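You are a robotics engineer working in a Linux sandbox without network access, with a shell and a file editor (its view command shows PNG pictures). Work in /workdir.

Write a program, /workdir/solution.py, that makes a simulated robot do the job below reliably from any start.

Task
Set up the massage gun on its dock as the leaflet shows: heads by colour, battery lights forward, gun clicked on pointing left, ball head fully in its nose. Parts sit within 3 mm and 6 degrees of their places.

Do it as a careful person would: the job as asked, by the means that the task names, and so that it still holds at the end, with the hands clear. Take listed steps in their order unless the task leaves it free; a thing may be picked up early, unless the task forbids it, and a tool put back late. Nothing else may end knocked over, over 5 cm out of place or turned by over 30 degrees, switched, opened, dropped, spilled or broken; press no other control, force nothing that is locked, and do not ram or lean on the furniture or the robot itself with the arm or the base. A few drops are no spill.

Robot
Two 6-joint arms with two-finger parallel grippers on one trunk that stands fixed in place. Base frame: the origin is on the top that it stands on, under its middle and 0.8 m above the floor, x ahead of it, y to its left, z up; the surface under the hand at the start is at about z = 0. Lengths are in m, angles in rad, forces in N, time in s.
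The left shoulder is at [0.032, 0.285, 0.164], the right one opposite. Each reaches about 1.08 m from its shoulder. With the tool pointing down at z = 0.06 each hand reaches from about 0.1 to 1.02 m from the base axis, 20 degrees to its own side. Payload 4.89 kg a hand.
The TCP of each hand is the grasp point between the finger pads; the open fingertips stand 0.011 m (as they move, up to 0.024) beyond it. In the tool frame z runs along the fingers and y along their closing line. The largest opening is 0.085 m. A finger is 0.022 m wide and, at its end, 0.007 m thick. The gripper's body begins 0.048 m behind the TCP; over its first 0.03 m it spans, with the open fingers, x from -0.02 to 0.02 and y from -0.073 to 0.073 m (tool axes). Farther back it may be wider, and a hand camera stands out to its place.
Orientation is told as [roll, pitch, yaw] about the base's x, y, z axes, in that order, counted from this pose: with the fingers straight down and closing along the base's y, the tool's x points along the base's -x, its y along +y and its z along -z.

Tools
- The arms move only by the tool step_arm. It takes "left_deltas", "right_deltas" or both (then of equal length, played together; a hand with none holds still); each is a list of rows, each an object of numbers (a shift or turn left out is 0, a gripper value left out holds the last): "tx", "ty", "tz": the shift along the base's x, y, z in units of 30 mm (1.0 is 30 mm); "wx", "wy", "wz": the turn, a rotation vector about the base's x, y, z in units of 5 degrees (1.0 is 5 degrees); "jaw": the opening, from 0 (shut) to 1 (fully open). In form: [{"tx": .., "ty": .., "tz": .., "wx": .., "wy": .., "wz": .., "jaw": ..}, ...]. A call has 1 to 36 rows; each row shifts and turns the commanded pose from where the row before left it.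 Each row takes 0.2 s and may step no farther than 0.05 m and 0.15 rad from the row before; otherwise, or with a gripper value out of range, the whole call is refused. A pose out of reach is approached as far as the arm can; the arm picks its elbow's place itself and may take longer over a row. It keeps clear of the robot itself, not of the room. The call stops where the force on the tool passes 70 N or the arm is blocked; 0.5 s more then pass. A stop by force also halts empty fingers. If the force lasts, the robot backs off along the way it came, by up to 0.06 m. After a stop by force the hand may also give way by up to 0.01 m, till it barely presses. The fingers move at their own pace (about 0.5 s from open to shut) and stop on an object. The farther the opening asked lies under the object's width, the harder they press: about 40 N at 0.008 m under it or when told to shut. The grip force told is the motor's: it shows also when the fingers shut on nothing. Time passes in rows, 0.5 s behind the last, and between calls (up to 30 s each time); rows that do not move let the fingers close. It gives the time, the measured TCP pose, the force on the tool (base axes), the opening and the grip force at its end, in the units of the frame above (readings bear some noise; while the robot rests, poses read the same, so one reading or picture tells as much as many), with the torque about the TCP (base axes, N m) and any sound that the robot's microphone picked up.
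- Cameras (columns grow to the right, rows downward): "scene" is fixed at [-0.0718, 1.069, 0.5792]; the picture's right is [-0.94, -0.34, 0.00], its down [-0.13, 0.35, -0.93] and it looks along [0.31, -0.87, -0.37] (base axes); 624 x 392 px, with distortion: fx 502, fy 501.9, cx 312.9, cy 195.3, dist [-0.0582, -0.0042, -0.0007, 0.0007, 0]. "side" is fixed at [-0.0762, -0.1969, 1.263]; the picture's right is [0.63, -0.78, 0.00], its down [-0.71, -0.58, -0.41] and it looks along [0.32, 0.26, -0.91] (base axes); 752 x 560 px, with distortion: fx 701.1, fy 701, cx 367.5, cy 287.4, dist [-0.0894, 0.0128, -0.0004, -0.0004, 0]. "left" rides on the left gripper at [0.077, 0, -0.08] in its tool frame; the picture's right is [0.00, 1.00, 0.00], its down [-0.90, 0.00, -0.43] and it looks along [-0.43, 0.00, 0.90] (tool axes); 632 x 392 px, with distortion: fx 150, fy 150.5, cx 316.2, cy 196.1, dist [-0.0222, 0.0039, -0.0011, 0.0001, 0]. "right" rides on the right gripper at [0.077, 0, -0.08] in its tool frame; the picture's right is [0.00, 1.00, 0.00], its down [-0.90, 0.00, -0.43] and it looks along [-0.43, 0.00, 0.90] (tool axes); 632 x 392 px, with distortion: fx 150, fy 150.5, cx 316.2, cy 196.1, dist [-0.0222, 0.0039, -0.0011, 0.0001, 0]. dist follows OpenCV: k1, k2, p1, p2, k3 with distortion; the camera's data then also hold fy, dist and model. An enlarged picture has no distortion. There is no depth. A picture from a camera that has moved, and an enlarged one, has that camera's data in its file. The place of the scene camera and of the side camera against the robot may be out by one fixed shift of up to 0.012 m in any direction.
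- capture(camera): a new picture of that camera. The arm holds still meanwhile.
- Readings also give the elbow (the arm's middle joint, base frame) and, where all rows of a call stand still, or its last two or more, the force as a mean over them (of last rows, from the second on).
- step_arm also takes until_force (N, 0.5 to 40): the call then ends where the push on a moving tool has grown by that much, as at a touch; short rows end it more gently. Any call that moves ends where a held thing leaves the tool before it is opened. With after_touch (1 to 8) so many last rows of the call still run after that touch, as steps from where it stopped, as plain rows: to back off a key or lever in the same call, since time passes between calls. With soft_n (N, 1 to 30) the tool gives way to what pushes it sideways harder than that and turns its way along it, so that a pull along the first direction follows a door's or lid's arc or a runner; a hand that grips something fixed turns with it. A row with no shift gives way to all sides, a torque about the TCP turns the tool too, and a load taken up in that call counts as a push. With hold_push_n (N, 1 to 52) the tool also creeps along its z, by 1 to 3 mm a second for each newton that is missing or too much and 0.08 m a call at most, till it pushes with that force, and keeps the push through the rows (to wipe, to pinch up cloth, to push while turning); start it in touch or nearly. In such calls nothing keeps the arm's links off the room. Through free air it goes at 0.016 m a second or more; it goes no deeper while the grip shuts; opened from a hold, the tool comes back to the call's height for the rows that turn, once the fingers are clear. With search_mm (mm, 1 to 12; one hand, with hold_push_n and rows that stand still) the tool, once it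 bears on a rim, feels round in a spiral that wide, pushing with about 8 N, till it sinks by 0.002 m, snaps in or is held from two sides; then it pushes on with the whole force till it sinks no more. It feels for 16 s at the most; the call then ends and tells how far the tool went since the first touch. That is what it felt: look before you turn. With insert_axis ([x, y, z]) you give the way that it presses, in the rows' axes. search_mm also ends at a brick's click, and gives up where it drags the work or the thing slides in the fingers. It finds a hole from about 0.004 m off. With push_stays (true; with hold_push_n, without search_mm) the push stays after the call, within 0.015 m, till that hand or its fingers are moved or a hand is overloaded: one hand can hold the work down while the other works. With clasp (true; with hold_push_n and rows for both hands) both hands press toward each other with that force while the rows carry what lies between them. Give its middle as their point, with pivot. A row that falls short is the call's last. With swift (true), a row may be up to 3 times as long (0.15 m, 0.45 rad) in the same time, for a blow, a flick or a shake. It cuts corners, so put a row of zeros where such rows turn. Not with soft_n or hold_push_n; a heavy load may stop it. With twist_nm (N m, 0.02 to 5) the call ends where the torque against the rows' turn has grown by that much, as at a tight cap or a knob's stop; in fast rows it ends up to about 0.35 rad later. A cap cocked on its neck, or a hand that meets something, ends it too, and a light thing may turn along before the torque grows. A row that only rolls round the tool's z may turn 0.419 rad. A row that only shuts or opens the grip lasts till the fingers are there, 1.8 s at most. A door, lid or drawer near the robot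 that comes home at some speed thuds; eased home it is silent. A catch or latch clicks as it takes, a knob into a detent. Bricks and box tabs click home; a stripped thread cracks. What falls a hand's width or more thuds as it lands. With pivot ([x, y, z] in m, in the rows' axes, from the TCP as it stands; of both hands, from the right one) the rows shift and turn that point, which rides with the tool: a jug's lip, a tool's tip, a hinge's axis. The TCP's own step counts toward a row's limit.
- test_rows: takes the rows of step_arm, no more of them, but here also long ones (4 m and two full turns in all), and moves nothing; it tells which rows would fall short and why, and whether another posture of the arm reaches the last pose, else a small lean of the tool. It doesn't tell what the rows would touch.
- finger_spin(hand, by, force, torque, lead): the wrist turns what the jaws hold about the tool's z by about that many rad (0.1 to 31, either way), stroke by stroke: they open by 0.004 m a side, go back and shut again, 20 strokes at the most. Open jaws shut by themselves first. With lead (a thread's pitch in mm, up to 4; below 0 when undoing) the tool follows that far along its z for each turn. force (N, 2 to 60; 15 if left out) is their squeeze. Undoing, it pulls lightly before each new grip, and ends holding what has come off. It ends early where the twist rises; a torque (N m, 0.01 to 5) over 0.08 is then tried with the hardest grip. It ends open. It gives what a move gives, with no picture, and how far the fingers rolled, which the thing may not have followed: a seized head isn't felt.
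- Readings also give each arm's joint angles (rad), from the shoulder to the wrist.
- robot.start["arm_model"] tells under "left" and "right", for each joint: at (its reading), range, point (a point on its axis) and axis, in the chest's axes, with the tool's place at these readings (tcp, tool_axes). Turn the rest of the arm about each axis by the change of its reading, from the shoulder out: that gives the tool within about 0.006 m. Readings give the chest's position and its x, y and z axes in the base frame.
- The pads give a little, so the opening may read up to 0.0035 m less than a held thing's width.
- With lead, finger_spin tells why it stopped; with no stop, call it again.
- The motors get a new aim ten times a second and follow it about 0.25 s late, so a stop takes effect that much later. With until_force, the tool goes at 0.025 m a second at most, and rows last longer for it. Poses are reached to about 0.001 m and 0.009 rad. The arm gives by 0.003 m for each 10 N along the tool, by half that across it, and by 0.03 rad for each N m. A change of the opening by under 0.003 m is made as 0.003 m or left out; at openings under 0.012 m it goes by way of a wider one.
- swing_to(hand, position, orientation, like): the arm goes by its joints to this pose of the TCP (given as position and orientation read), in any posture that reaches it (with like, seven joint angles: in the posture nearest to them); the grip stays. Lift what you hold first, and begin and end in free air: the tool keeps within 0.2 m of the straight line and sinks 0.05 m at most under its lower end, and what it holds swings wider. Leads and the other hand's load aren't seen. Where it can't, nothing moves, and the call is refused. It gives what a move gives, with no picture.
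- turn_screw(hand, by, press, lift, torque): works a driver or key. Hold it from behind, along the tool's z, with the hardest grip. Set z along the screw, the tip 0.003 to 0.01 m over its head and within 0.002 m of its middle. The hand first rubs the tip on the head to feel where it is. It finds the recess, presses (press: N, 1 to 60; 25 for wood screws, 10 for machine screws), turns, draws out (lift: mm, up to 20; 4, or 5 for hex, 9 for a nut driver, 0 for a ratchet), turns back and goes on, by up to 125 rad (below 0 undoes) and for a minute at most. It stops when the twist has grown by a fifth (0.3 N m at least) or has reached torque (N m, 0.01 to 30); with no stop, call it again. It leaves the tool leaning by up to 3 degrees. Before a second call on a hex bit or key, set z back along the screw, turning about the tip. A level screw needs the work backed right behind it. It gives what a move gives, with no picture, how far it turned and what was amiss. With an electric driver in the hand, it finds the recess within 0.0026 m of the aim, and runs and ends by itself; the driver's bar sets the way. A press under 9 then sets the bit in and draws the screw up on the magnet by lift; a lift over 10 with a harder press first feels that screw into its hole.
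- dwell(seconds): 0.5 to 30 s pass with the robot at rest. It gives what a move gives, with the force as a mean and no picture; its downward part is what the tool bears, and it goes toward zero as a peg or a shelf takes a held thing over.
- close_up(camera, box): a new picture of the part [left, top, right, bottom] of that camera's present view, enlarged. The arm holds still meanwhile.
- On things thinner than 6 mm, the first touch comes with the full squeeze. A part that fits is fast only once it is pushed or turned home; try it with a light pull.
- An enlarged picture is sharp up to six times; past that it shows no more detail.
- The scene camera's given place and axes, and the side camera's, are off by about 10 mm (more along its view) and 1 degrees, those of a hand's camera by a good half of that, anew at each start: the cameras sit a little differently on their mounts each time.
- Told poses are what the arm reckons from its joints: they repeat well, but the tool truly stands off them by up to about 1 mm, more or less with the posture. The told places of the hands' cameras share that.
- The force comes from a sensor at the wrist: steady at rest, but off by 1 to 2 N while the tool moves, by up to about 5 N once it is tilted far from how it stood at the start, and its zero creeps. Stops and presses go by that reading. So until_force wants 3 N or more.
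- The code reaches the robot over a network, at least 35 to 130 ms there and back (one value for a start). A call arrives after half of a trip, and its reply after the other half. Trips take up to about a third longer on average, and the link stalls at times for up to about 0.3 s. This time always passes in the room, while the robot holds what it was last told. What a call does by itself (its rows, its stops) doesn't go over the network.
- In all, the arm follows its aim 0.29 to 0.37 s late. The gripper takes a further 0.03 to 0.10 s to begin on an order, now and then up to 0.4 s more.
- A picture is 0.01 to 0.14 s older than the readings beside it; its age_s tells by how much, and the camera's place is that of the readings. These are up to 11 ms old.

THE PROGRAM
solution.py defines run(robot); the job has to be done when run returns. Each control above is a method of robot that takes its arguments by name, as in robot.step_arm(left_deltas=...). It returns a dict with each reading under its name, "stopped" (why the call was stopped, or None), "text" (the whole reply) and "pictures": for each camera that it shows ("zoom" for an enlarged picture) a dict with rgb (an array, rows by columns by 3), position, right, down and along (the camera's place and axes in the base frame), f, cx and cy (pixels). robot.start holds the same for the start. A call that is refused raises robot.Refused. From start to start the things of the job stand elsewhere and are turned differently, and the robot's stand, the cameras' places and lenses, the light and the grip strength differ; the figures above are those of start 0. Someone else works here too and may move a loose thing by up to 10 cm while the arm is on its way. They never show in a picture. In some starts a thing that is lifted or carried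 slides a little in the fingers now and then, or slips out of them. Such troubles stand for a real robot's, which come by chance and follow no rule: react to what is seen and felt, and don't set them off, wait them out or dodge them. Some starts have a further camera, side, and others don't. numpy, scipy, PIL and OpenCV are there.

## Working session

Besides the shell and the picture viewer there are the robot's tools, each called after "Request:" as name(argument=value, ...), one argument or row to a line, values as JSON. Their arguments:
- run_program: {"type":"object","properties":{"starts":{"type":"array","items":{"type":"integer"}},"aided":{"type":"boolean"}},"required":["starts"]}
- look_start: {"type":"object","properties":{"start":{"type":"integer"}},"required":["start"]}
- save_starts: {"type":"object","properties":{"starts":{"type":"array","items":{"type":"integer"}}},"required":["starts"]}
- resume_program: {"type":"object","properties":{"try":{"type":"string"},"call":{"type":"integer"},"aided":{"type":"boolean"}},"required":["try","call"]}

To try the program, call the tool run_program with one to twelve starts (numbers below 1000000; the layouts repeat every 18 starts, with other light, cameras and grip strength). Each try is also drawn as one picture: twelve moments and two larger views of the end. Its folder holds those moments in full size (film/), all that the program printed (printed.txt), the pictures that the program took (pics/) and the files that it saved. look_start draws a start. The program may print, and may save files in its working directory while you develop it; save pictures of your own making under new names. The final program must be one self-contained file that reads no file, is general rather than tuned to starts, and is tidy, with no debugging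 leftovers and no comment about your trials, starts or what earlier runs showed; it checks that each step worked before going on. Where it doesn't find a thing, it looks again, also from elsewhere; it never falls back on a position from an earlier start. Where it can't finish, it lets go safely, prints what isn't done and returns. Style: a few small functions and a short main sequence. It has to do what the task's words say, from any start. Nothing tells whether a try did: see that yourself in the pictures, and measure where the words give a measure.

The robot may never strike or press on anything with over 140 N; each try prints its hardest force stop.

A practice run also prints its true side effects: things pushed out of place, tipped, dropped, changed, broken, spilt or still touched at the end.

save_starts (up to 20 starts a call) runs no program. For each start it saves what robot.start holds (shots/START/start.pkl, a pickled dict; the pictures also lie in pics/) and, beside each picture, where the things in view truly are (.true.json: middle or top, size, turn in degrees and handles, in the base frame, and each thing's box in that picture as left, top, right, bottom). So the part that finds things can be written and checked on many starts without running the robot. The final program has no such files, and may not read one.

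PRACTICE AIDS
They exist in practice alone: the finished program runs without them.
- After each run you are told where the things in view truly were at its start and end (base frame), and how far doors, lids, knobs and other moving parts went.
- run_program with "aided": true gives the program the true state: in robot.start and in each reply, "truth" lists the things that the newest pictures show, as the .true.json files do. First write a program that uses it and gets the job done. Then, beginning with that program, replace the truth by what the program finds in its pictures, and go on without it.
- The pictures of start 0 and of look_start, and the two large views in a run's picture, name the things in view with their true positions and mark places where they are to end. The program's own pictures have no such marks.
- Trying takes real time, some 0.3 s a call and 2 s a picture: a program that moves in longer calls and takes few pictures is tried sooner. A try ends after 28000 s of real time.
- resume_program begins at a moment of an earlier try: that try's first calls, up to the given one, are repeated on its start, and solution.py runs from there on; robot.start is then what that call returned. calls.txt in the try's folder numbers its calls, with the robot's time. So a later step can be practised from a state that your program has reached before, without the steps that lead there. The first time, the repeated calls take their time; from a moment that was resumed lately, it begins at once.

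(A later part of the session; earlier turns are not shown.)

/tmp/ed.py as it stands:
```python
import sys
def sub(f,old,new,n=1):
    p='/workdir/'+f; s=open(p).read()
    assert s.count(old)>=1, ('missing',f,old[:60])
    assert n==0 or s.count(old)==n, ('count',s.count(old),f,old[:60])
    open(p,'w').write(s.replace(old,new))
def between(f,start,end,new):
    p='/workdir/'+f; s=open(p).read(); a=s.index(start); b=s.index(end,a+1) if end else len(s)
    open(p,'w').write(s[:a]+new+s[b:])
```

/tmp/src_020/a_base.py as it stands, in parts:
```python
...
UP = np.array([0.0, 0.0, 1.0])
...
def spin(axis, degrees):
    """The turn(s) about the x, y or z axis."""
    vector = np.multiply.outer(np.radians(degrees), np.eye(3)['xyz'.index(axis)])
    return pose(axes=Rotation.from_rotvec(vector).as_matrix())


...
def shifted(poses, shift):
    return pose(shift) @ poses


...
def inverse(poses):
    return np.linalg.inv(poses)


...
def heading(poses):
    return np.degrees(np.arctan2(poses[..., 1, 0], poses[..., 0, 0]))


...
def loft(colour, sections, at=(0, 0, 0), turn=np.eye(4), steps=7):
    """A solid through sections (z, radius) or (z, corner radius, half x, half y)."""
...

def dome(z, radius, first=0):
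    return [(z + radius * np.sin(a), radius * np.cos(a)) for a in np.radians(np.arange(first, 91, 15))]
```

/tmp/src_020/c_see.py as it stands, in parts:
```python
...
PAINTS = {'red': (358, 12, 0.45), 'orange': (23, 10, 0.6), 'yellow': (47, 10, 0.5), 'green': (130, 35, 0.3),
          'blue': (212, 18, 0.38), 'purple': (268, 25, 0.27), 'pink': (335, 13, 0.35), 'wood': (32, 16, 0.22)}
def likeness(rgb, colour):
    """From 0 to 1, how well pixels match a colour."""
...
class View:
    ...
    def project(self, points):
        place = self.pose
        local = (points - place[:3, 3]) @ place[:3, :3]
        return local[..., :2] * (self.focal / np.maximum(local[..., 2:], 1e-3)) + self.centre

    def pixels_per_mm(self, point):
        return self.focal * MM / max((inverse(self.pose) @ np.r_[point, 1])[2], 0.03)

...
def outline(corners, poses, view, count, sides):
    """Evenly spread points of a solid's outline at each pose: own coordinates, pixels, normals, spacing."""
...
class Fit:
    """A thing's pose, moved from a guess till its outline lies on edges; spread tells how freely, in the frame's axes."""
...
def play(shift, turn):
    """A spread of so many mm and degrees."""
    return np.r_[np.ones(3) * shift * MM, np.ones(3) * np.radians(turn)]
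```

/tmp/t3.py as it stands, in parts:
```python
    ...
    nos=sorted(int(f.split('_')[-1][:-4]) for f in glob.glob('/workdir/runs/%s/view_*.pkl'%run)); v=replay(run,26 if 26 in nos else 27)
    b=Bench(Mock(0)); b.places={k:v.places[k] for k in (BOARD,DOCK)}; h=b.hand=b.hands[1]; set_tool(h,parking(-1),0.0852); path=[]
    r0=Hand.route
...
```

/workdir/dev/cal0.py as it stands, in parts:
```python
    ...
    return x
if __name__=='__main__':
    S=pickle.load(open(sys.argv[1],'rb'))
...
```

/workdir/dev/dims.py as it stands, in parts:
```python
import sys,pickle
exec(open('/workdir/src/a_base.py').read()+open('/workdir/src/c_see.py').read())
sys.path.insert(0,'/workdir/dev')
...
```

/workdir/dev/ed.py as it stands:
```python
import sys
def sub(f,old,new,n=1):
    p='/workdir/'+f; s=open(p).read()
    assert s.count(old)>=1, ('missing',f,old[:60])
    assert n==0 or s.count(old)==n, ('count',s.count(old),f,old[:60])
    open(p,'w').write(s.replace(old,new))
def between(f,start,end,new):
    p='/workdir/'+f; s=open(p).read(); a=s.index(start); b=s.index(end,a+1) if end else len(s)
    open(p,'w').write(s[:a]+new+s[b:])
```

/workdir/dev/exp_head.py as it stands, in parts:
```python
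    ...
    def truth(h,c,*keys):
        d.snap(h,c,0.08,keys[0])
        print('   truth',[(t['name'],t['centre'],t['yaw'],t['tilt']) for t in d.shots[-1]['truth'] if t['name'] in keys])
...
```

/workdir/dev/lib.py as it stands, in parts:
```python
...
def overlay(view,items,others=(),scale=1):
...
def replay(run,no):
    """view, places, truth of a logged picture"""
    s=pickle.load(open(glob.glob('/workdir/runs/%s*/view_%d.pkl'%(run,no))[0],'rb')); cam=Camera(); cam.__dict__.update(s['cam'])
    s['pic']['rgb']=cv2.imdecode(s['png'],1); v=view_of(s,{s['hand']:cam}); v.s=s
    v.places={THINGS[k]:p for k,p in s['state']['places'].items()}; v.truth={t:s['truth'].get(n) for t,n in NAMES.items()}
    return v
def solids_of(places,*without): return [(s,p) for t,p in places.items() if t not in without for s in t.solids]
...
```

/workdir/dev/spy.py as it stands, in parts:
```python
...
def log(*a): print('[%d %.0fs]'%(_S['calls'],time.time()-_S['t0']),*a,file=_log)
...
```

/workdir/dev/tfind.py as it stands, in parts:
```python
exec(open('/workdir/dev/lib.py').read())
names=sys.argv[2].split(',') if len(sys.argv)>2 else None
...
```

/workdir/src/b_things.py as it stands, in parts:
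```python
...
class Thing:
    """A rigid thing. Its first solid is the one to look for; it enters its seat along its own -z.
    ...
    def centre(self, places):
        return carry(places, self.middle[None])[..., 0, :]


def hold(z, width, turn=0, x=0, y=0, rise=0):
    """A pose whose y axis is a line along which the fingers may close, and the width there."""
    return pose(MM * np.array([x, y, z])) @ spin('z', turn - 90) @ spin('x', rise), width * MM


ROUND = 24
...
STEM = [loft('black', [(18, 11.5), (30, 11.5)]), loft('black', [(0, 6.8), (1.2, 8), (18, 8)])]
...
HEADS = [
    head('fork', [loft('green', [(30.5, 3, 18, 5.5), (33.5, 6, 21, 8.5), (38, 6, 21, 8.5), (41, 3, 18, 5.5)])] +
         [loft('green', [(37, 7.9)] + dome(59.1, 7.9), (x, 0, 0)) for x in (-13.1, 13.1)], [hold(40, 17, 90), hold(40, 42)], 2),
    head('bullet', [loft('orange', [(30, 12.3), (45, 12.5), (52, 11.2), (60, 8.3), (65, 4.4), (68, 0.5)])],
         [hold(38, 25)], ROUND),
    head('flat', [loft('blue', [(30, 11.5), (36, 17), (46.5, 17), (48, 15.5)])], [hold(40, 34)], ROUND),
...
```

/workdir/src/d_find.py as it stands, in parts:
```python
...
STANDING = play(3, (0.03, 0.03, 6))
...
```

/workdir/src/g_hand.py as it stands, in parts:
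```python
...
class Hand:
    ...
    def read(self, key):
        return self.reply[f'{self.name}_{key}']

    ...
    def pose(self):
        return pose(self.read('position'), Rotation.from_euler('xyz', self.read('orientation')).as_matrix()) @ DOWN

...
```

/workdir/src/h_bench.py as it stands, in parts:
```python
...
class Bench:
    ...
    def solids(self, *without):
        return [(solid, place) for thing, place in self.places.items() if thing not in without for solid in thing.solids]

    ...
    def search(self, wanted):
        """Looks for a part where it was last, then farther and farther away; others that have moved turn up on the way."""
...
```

```bash
cd /workdir && sed -i 's/set_tool(h,parking(-1),0.0852); path=\[\]/set_tool(h,parking(-1),0.0852); h.robot.r=h.reply; path=[]/' /tmp/t3.py && python3 /tmp/t3.py
```

```text
parking (np.float64(44.95347582151762), np.float64(-7.417171343209586))
021_start222 [ 0.32  -0.152  0.049]
  end [0.227 0.01  0.218] beta -64 lift 8 | max beta 44 lift -9 
  end [ 0.49  -0.076  0.219] beta -24 lift 25 | max beta -24 lift 25 
  end [ 0.282 -0.219  0.289] beta -16 lift -32 | max beta -16 lift -32 
  end [ 0.161 -0.283  0.217] beta -54 lift -42 | max beta -16 lift -32 
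  end [ 0.243 -0.52   0.246] beta 79 lift -29 | max beta 79 lift -29 | STOP at beta 70 lift -35
  end [ 0.481 -0.344  0.24 ] beta 6 lift 5 | max beta 79 lift -29 
  end [ 0.373 -0.244  0.253] beta -29 lift -9 | max beta 5 lift 3 
021_start219 [ 0.32  -0.1    0.049]
  end [0.241 0.037 0.245] beta -61 lift 7 | max beta 44 lift -9 
  end [ 0.49  -0.024  0.219] beta -28 lift 30 | max beta -28 lift 30 
  end [ 0.282 -0.167  0.289] beta -25 lift -25 | max beta -25 lift -25 
  end [ 0.141 -0.239  0.202] beta -67 lift -41 | max beta -26 lift -26 
  end [ 0.254 -0.436  0.268] beta 71 lift -39 | max beta 78 lift -23 | STOP at beta 72 lift -37
  end [ 0.48  -0.292  0.24 ] beta 1 lift 6 | max beta 73 lift -35 | STOP at beta 72 lift -37
  end [ 0.373 -0.192  0.253] beta -35 lift -4 | max beta -1 lift 5 
021_start223 [ 0.32  -0.05   0.049]
  end [0.215 0.063 0.248] beta -67 lift 6 | max beta 44 lift -9 
  end [0.49  0.026 0.219] beta -31 lift 34 | max beta -31 lift 34 
  end [ 0.282 -0.117  0.289] beta -33 lift -19 | max beta -31 lift 32 
  end [ 0.13  -0.227  0.206] beta -71 lift -38 | max beta -33 lift -20 
  end [ 0.253 -0.484  0.273] beta 75 lift -33 | max beta 75 lift -33 | STOP at beta 70 lift -35
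  end [ 0.48  -0.242  0.24 ] beta -5 lift 8 | max beta 72 lift -33 
  end [ 0.373 -0.142  0.253] beta -40 lift 2 | max beta -7 lift 7 
left looks [-35.  27.  48.  76.] work [-24.  15.  20.  21.]
right looks [-50.  28.  45.  78.] work [-39. -16.  -1.  15.]
```

```bash
cd /workdir && cat > /tmp/t4.py <<'EOF'
exec(open('/workdir/dev/lib.py').read())
th=HEADS[1]; ims=[]
for run,no in (('021_start216',78),('021_start230',96),('021_start223',75)):
    v=replay(run,no); tr=v.truth[th]; P=shifted(pose(),np.array(tr['centre'])-th.middle)
    f=Fit(th,P,[v],[],play(1.5,0.5)); print(tr['centre'],((th.centre(f.place)-tr['centre'])*1000).round(1),f.share,v.pixels_per_mm(P[:3,3]))
    im=overlay(v,[(th.solids,f.place)],scale=1.6); c=(v.project(th.centre(P))*1.6).astype(int); ims.append(im[:,max(c[0]-260,0):c[0]+260])
h=min(i.shape[0] for i in ims); cv2.imwrite('/workdir/view/a.png',np.hstack([i[:h] for i in ims]))
EOF
python3 /tmp/t4.py; python3 - <<'EOF'
import glob,re,numpy as np,collections
R=collections.defaultdict(list)
for f in sorted(glob.glob('/workdir/runs/02[01]*/log.txt')):
    first=False
    for l in open(f):
        if 'MOVE' in l: part=l.split('MOVE ')[1].split()[0]; first='lean 0/0' in l
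        if 'gauge' in l and first:
            first=False; R[part].append(eval(re.search(r'tip shift (\[[^\]]*\])',l).group(1))+eval(re.search(r'err (\[[^\]]*\])',l).group(1)))
for k,v in R.items(): v=np.array(v); print(k,len(v),'tip shift med',np.median(v[:,:3],0),'sd',v[:,:3].std(0).round(1),'| err z med',np.median(v[:,5]),'xy rms',np.sqrt((v[:,3:5]**2).sum(1).mean()).round(1))
EOF
```

```text
[0.294, 0.005, 0.088] [-1.4 -2.   1.2] 0.7591468082037226 3.4436587142437283
[0.295, 0.005, 0.088] [-1.5  0.6  1.1] 0.7732676951579202 3.197497408008487
[0.295, -0.095, 0.088] [-0.5 -2.5  0.7] 0.6345881767375867 3.337796413281145
fork 16 tip shift med [ 0.45  0.25 -0.7 ] sd [0.4 0.5 0.5] | err z med -0.35 xy rms 1.4
bullet 15 tip shift med [ 1.   0.1 -1.3] sd [0.7 0.6 0.5] | err z med 0.9 xy rms 1.3
flat 16 tip shift med [ 0.   -0.1  -0.05] sd [0.7 0.7 0.6] | err z med -0.55 xy rms 1.2
spiked 17 tip shift med [-0.1 -0.1 -0.1] sd [0.8 0.7 0.4] | err z med -0.8 xy rms 1.2
cushion 15 tip shift med [ 0.2 -0.3  0.3] sd [0.5 0.7 1. ] | err z med -0.8 xy rms 1.1
wedge 15 tip shift med [-0.5  0.   0.5] sd [0.5 0.7 0.9] | err z med -0.7 xy rms 1.2
battery 16 tip shift med [-0.5  -0.2  -0.65] sd [1.1 1.  1.9] | err z med 0.4 xy rms 1.1
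ball 9 tip shift med [0.1 0.1 0.2] sd [0.4 0.4 1. ] | err z med 0.2 xy rms 1.0
gun 7 tip shift med [ 0.9 -0.1 -0.6] sd [1.2 0.5 0.5] | err z med 0.0 xy rms 1.3
```

View /workdir/view/a.png

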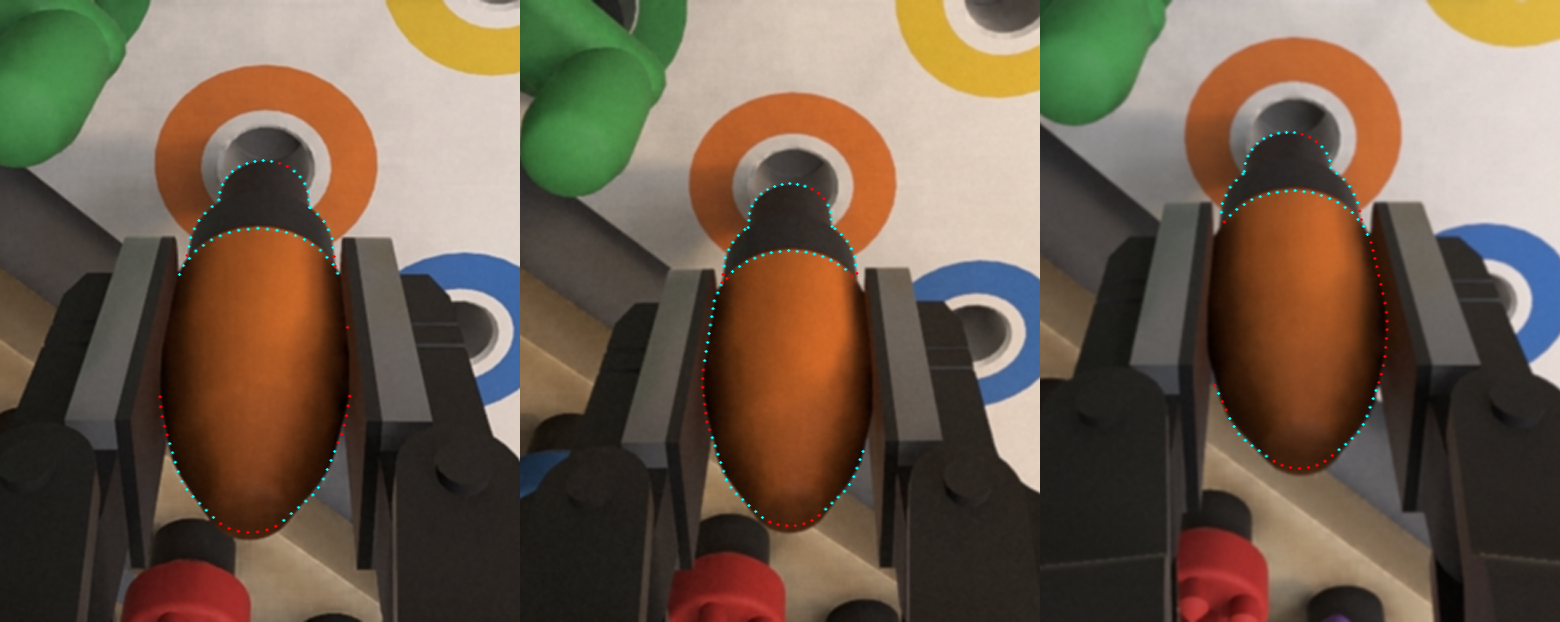

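```bash
cd /workdir && cat > /tmp/t5.py <<'EOF'
exec(open('/workdir/dev/lib.py').read()); import re
def gauge_views(name):
    out=[]
    for f in sorted(glob.glob('/workdir/runs/02[01]*/log.txt')):
        first=False; run=f.split('/')[3]
        for l in open(f):
            if 'MOVE' in l: part=l.split('MOVE ')[1].split()[0]; first='lean 0/0' in l and part==name
            if 'gauge' in l and first: first=False; out.append(replay(run,int(re.search(r'gauge \[(\d+)\]',l).group(1))))
    return out
if __name__=='__main__':
    V=gauge_views('bullet'); th=HEADS[1]
    def test(sections):
        t=Thing('b',[loft('orange',sections)]+STEM); E=[]; S=[]
        for v in V:
            c=np.array(v.truth[th]['centre']); T=v.s['tool']; P=pose([T[0,3],T[1,3],c[2]-0.034])
            f=Fit(t,P,[v],[],play(5,0.3),reaches=(4,2,1,1)); E.append((inverse(T)@f.place)[:3,3][:2].tolist()+[f.place[2,3]-P[2,3]]); S.append(f.share)
        E=np.array(E)*1000; return 'share %.3f'%np.mean(S),'x,y(tool),z',E.mean(0).round(2),E.std(0).round(2)
    print('old',*test([(30,12.3),(45,12.5),(52,11.2),(60,8.3),(65,4.4),(68,0.5)]))
    for r in (12.5,13):
        for z0 in (38,41,44,47):
            print(r,z0,*test([(30,r-0.2)]+[(z0+(68-z0)*np.sin(a),r*np.cos(a)) for a in np.radians(np.arange(0,91,15))]))
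EOF
python3 /tmp/t5.py; grep -h "picked" -B4 runs/021*/log.txt | grep -A4 "MOVE bullet" | grep picked | cut -c1-60 | head -5
```

```text
old share 0.731 x,y(tool),z [1.43 0.06 1.84] [0.8  0.67 0.51]
12.5 38 share 0.743 x,y(tool),z [0.62 0.04 0.37] [0.75 0.69 0.42]
12.5 41 share 0.688 x,y(tool),z [ 0.09  0.03 -0.57] [0.85 0.64 0.69]
12.5 44 share 0.681 x,y(tool),z [-0.36  0.02 -1.37] [0.96 0.61 0.93]
12.5 47 share 0.659 x,y(tool),z [-0.65  0.03 -1.88] [1.04 0.6  1.05]
13 38 share 0.747 x,y(tool),z [-0.26  0.   -0.59] [0.76 0.65 0.57]
13 41 share 0.715 x,y(tool),z [-0.68  0.   -1.35] [0.91 0.62 0.93]
13 44 share 0.688 x,y(tool),z [-0.96  0.   -1.85] [1.   0.6  1.09]
13 47 share 0.659 x,y(tool),z [-0.97  0.01 -1.89] [0.92 0.6  0.92]
[76 390s]   picked w 0.0248 grip 36.0
[76 388s]   picked w 0.0252 grip 37.9
[77 392s]   picked w 0.0247 grip 39.8
[73 374s]   picked w 0.0248 grip 45.0
[83 421s]   picked w 0.0248 grip 50.3
```

```bash
cd /workdir && python3 - <<'EOF'
exec(open('/workdir/dev/ed.py').read())
sub('src/b_things.py',"""[loft('orange', [(30, 12.3), (45, 12.5), (52, 11.2), (60, 8.3), (65, 4.4), (68, 0.5)])],
         [hold(38, 25)], ROUND),""","""[loft('orange', [(30, 12.5)] + dome(38, 12.9, height=30))], [hold(38, 25.5)], ROUND),""")
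sub('src/a_base.py','''def dome(z, radius, first=0):
    return [(z + radius * np.sin(a), radius * np.cos(a))''','''def dome(z, radius, first=0, height=None):
    return [(z + (height or radius) * np.sin(a), radius * np.cos(a))''')
EOF
cat > /tmp/t6.py <<'EOF'
__name__='x'; exec(open('/tmp/t5.py').read()); ims=[]
for name,th in (('fork',HEADS[0]),('bullet',HEADS[1]),('flat',HEADS[2]),('spiked',HEADS[3]),('cushion',HEADS[4]),('wedge',HEADS[5])):
    E=[];S=[]
    for k,v in enumerate(gauge_views(name)):
        tr=v.truth[th]; c=np.array(tr['centre']); T=v.s['tool']; P=pose([T[0,3],T[1,3],c[2]-th.middle[2]])@spin('z',tr['yaw'])
        f=Fit(th,P,[v],[],play(5,0.3),reaches=(4,2,1,1)); E.append((inverse(T)@f.place)[:3,3][:2].tolist()+[f.place[2,3]-P[2,3]]); S.append(f.share)
        if k==9 and name in('fork','wedge','cushion'):
            im=overlay(v,[(th.solids,f.place)],scale=1.6); c=(v.project(th.centre(P))*1.6).astype(int); ims.append(im[:,max(c[0]-260,0):c[0]+260])
    E=np.array(E)*1000; print(name,'share %.3f'%np.mean(S),'x,y(tool),z',E.mean(0).round(2),E.std(0).round(2))
h=min(i.shape[0] for i in ims); cv2.imwrite('/workdir/view/a.png',np.hstack([i[:h] for i in ims]))
EOF
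python3 /tmp/t6.py
```

```text
fork share 0.767 x,y(tool),z [ 0.57  0.02 -0.39] [0.43 0.63 0.41]
bullet share 0.732 x,y(tool),z [ 0.09  0.01 -0.31] [0.75 0.65 0.53]
flat share 0.888 x,y(tool),z [-0.07 -0.09 -0.61] [0.74 0.72 0.4 ]
spiked share 0.763 x,y(tool),z [-0.06 -0.02 -0.61] [0.73 0.75 0.54]
cushion share 0.819 x,y(tool),z [ 0.08 -0.07 -0.86] [0.5  0.73 0.47]
wedge share 0.895 x,y(tool),z [-0.69 -0.01 -0.92] [0.56 0.67 0.45]
```

View /workdir/view/a.png

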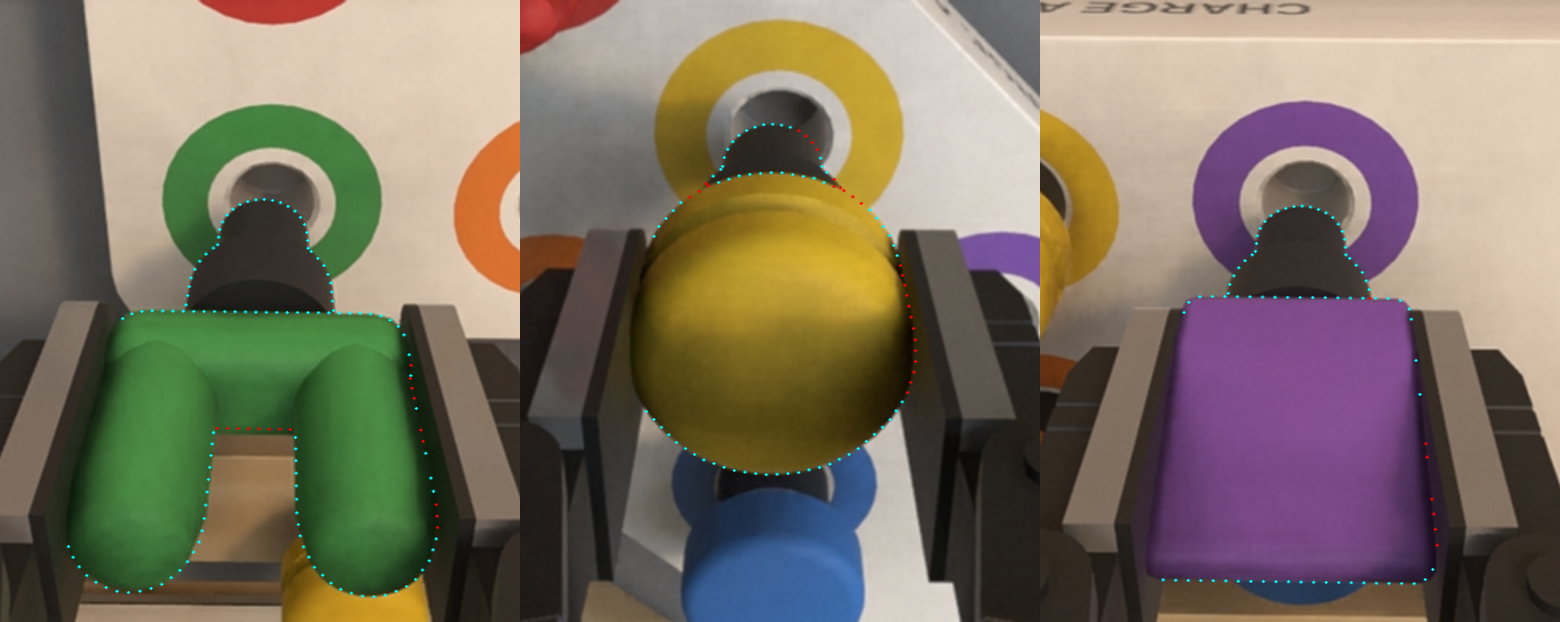

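```bash
cd /workdir && cat > /tmp/t7.py <<'EOF'
__name__='x'; exec(open('/tmp/t5.py').read())
def test(V,th,solids):
    t=Thing('t',solids+STEM); E=[];S=[]
    for v in V:
        tr=v.truth[th]; c=np.array(tr['centre']); T=v.s['tool']; P=pose([T[0,3],T[1,3],c[2]-th.middle[2]])@spin('z',tr['yaw'])
        f=Fit(t,P,[v],[],play(5,0.3),reaches=(4,2,1,1)); E.append((inverse(T)@f.place)[:3,3][:2].tolist()+[f.place[2,3]-P[2,3]]); S.append(f.share)
    E=np.array(E)*1000; return 'share %.3f'%np.mean(S),E.mean(0).round(2),E.std(0).round(2)
def rbox(z0,z1,r,hx,hy,rc):
    a=np.radians([0,30,60,90]); return [(z0+r-r*np.cos(t),rc-r+r*np.sin(t)+1e-3,hx-r+r*np.sin(t),hy-r+r*np.sin(t)) for t in a]+[(z1-r+r*np.cos(t),rc-r+r*np.sin(t)+1e-3,hx-r+r*np.sin(t),hy-r+r*np.sin(t)) for t in a]
V=gauge_views('fork')
for top in (41,42):
  for hy in (8.5,9):
    for pr,px in ((7.9,13.1),(8,13),(8.2,13)):
        print('fork',top,hy,pr,*test(V,HEADS[0],[loft('green',[(30.3,3,18,hy-3),(33.3,6,21,hy),(top-3,6,21,hy),(top,3,18,hy-3)])]+[loft('green',[(37,pr)]+dome(67-pr,pr),(x,0,0)) for x in(-px,px)]))
V=gauge_views('wedge')
for hx in (16,15.7):
  for hy in (11,10.5):
    for ty in (3.2,2.7):
        print('wedge',hx,hy,ty,*test(V,HEADS[5],[loft('purple',[(30,1.5,hx-1.5,hy-1.5),(32,3,hx,hy),(64,2.4,hx,ty),(66,0.8,hx-1.5,ty-1.5)])]))
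EOF
python3 /tmp/t7.py
```

```text
fork 41 8.5 7.9 share 0.767 [ 0.45  0.02 -0.49] [0.44 0.62 0.42]
fork 41 8.5 8 share 0.768 [ 0.44  0.02 -0.48] [0.44 0.63 0.42]
fork 41 8.5 8.2 share 0.761 [ 0.26  0.02 -0.75] [0.44 0.63 0.4 ]
fork 41 9 7.9 share 0.749 [ 0.08  0.01 -0.83] [0.5  0.65 0.5 ]
fork 41 9 8 share 0.758 [ 0.11  0.01 -0.78] [0.5  0.66 0.49]
fork 41 9 8.2 share 0.754 [-0.04  0.   -1.01] [0.49 0.66 0.47]
fork 42 8.5 7.9 share 0.774 [ 0.45  0.02 -0.51] [0.45 0.62 0.44]
fork 42 8.5 8 share 0.780 [ 0.45  0.02 -0.49] [0.44 0.62 0.43]
fork 42 8.5 8.2 share 0.770 [ 0.27  0.02 -0.76] [0.44 0.62 0.41]
fork 42 9 7.9 share 0.743 [ 0.07  0.01 -0.86] [0.48 0.65 0.51]
fork 42 9 8 share 0.747 [ 0.1   0.   -0.81] [0.48 0.66 0.51]
fork 42 9 8.2 share 0.746 [-0.04  0.   -1.03] [0.47 0.67 0.48]
wedge 16 11 3.2 share 0.895 [-0.69 -0.01 -0.92] [0.56 0.67 0.45]
wedge 16 11 2.7 share 0.884 [-0.22 -0.03 -0.09] [0.55 0.7  0.45]
wedge 16 10.5 3.2 share 0.894 [-0.03  0.02 -0.28] [0.57 0.67 0.47]
wedge 16 10.5 2.7 share 0.891 [ 0.45 -0.01  0.56] [0.55 0.71 0.48]
wedge 15.7 11 3.2 share 0.859 [-0.62  0.01 -0.81] [0.55 0.63 0.44]
wedge 15.7 11 2.7 share 0.860 [-0.16  0.01 -0.01] [0.57 0.67 0.46]
wedge 15.7 10.5 3.2 share 0.854 [ 0.03  0.03 -0.19] [0.57 0.64 0.45]
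wedge 15.7 10.5 2.7 share 0.844 [0.54 0.01 0.68] [0.56 0.66 0.47]
```

```bash
cd /workdir && for f in runs/020_start20[03679] runs/020_start21[045] runs/021*; do echo -n "${f:5} "; awk '/find spiked/{print "find",$(NF-4)} /MOVE spiked/{m=1;print $6, $(NF-2),$(NF-1),$NF} /MOVE cushion/{m=0} m&&/(confirm spiked|gauge)/{print substr($3,1,1), $NF} m&&/inspected/{print "end",$(NF-1)}' $f/log.txt | tr '\n' ' '; echo; done
```

```text
020_start200 find 1.5 head [-0.7, -0.7, 0.0] c 1.3 g 0.9 c 1.0 end -90.0 
020_start203 find 2.8 head [-0.9, -0.4, 0.0] c 3.0 g 2.8 c 2.9 end -93.0 
020_start206 find 0.1 head [-0.7, -0.7, 0.0] c -0.3 g -0.9 c -0.8 end -89.0 
020_start207 find 1.5 head [-0.8, -0.6, -0.0] c 1.4 g 1.6 c 2.1 end -92.0 
020_start209 find 1.3 head [-0.7, -0.7, 0.0] c 1.0 g 0.7 c 1.3 end -91.0 
020_start210 find 1.4 head [-0.9, 0.4, 0.0] c 1.3 g 1.0 c 1.2 end -163.0 
020_start214 find 1.2 head [-0.8, -0.6, 0.0] c 1.6 g 2.1 c 1.6 end -92.0 
020_start215 find 0.6 head [-0.8, -0.6, -0.0] c 0.5 g 8.5 c 2.9 end -98.0 head [-0.8, -0.6, -0.0] c 2.8 g 3.4 c 2.7 end -93.0 
021_start216 find -0.9 head [-0.7, -0.7, 0.0] c -1.1 g -1.4 c -2.1 end -89.0 
021_start217 find -2.5 head [-0.7, -0.7, 0.0] c -2.8 g -3.1 c -1.4 end -87.0 
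021_start219 find -3.5 head [-1.0, -0.2, -0.0] c -3.6 g -3.3 c -1.9 end -86.0 
021_start222 
021_start223 find -3.4 head [-0.7, -0.7, 0.0] c -3.9 g -3.3 c -3.3 end -87.0 
021_start226 find -2.0 head [-0.7, -0.7, 0.0] c -2.3 g -2.7 c -0.0 end -88.0 
021_start229 find -2.2 head [-0.8, -0.6, 0.0] c -2.6 g -2.9 c -1.9 end 129.0 
021_start230 find -3.6 head [-0.7, -0.7, 0.0] c -3.9 g -4.1 c -1.9 end -86.0 
021_start231 find -2.2 head [-0.8, -0.6, -0.0] c -2.2 g -2.0 c -0.8 end -88.0 
```

```bash
cd /workdir && cat > /tmp/t8.py <<'EOF'
exec(open('/workdir/dev/lib.py').read()); import re
th=HEADS[3]; G=[]
for f in sorted(glob.glob('/workdir/runs/02[01]*/log.txt')):
    run=f.split('/')[3]
    for l in open(f):
        m=re.search(r'confirm spiked head True (\[[^\]]*\])',l)
        if m and len(eval(m.group(1)))<3: G.append([replay(run,n) for n in eval(m.group(1))])
def truth(V):
    tr=V[-1].truth[th]; return shifted(spin('z',tr['yaw']),np.array(tr['centre'])-th.middle)
if __name__=='__main__':
    ims=[]
    for V in (G[0],G[1],G[-2],G[-1]):
        v=V[0]; P=Fit(th,truth(V),V,[],play(2,0.01)).place; k=9/v.pixels_per_mm(P[:3,3]); c=(v.project(th.centre(P)+0.012*UP)*k).astype(int)
        im=cv2.resize((v.raw[...,::-1]*255).astype(np.uint8),None,fx=k,fy=k,interpolation=cv2.INTER_CUBIC); im2=im.copy()
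        for s in th.solids[1:7]:
            for p in (outline(s.corners,P[None],v,30,36)[1][0]+0.5)*k-0.5: cv2.circle(im2,tuple((p*16).astype(int)),14,(255,255,0),-1,cv2.LINE_AA,4)
        ims.append(np.vstack([i[c[1]-190:c[1]+190,c[0]-190:c[0]+190] for i in (im,im2)]))
    cv2.imwrite('/workdir/view/a.png',np.hstack(ims))
EOF
python3 /tmp/t8.py
```

```text
(no output)
```

View /workdir/view/a.png

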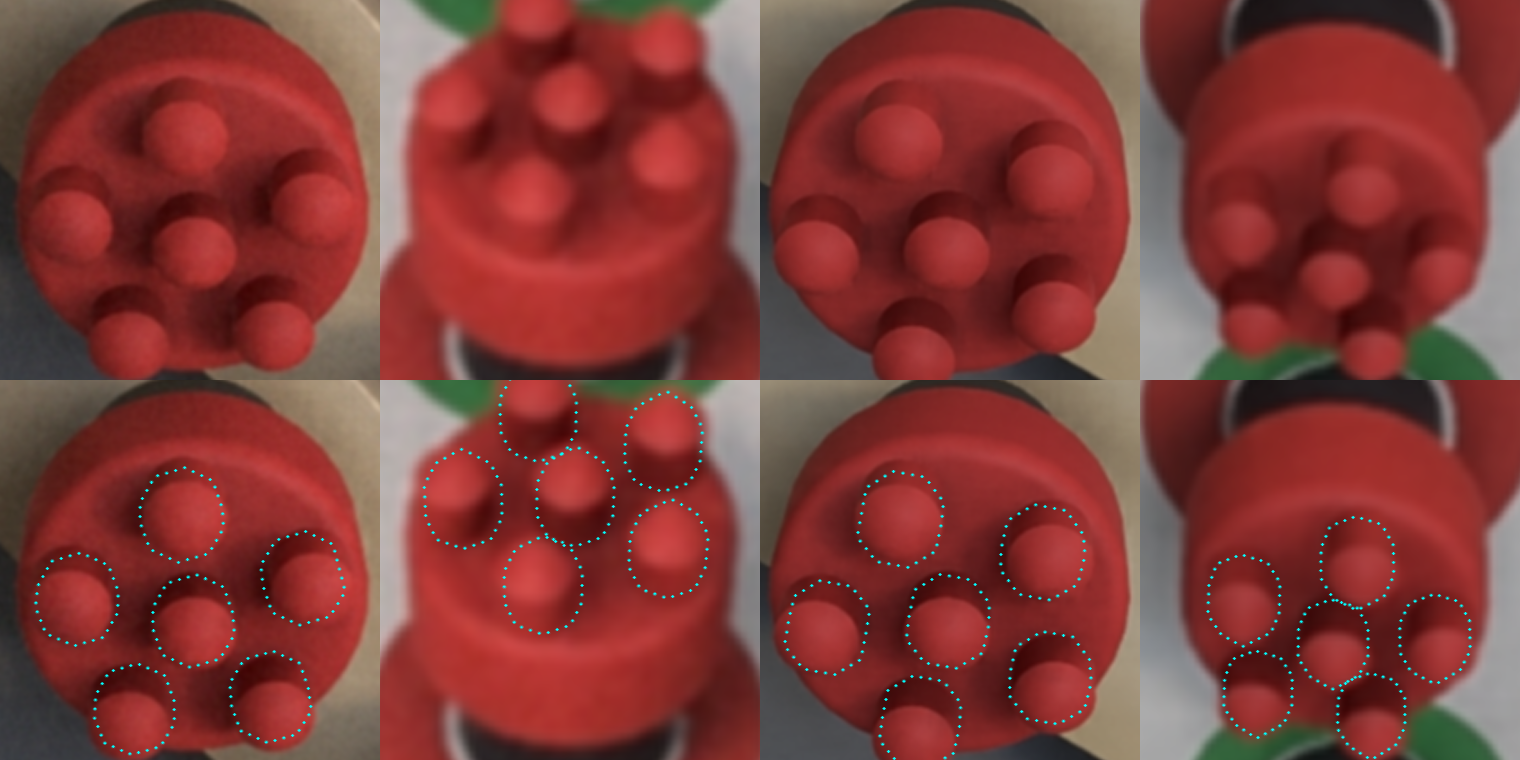

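```bash
cd /workdir && cat > /tmp/t9.py <<'EOF'
__name__='x'; exec(open('/tmp/t8.py').read())
PAINTS['spike']=PAINTS['red']; _b=border
def border(c,i,o): return likeness(i,c) if c=='spike' else _b(c,i,o)
def test(colour,out,r,z1,top=55):
    t=Thing('s',[th.solids[0]]+[loft(colour,[(47,r),(z1,r),(top,0.3)],spin('z',turn)[:3,0]*-o,steps=4) for turn,o in [(0,0)]+[(72*k,out) for k in range(5)]]+STEM)
    R={1:[],2:[]}
    for k,V in enumerate(G):
        P=truth(V); f=Fit(t,P@spin('z',4*(-1)**k if k%4<2 else -4*(-1)**k),V,solids_of(V[0].places,th),STANDING); R[len(V)].append(((heading(f.place)-heading(P)+180)%360-180,f.share,(f.place[2,3]-P[2,3])*1000))
    print(colour,out,r,z1,top,*['| yaw %.1f sd %.1f share %.2f min %.2f z %.1f'%(np.mean(a[:,0]),np.std(a[:,0]),a[:,1].mean(),a[:,1].min(),a[:,2].mean()) for a in map(np.array,R.values())],flush=True)
for c in ('red','spike'):
    for a in ((10.5,3.6,51),(11,3.6,51),(11,3.6,52),(11.3,3.6,52),(11,3.4,52.5)): test(c,*a)
EOF
python3 /tmp/t9.py
```

```text
red 10.5 3.6 51 55 | yaw -0.4 sd 3.2 share 0.85 min 0.54 z -1.2 | yaw 0.8 sd 1.4 share 0.83 min 0.76 z -1.5
red 11 3.6 51 55 | yaw -0.2 sd 1.2 share 0.96 min 0.66 z -1.1 | yaw 0.8 sd 1.2 share 0.84 min 0.78 z -1.6
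red 11 3.6 52 55 | yaw 0.1 sd 0.6 share 0.97 min 0.69 z -1.5 | yaw 0.9 sd 1.3 share 0.86 min 0.81 z -1.8
red 11.3 3.6 52 55 | yaw 0.1 sd 0.6 share 0.97 min 0.72 z -1.9 | yaw 0.9 sd 1.3 share 0.85 min 0.80 z -1.9
red 11 3.4 52.5 55 | yaw 0.1 sd 0.7 share 0.97 min 0.68 z -1.6 | yaw 0.9 sd 1.2 share 0.85 min 0.81 z -1.9
spike 10.5 3.6 51 55 | yaw -0.1 sd 0.6 share 0.78 min 0.63 z -0.7 | yaw -0.1 sd 0.4 share 0.81 min 0.62 z -1.5
spike 11 3.6 51 55 | yaw -0.1 sd 0.3 share 0.91 min 0.75 z -1.0 | yaw -0.0 sd 0.4 share 0.85 min 0.61 z -1.5
spike 11 3.6 52 55 | yaw -0.0 sd 0.3 share 0.90 min 0.74 z -1.4 | yaw -0.0 sd 0.4 share 0.85 min 0.63 z -1.8
spike 11.3 3.6 52 55 | yaw -0.1 sd 0.2 share 0.91 min 0.80 z -2.0 | yaw 0.0 sd 0.4 share 0.86 min 0.63 z -1.8
spike 11 3.4 52.5 55 | yaw -0.0 sd 0.4 share 0.89 min 0.75 z -1.5 | yaw 0.0 sd 0.4 share 0.85 min 0.61 z -2.0
```

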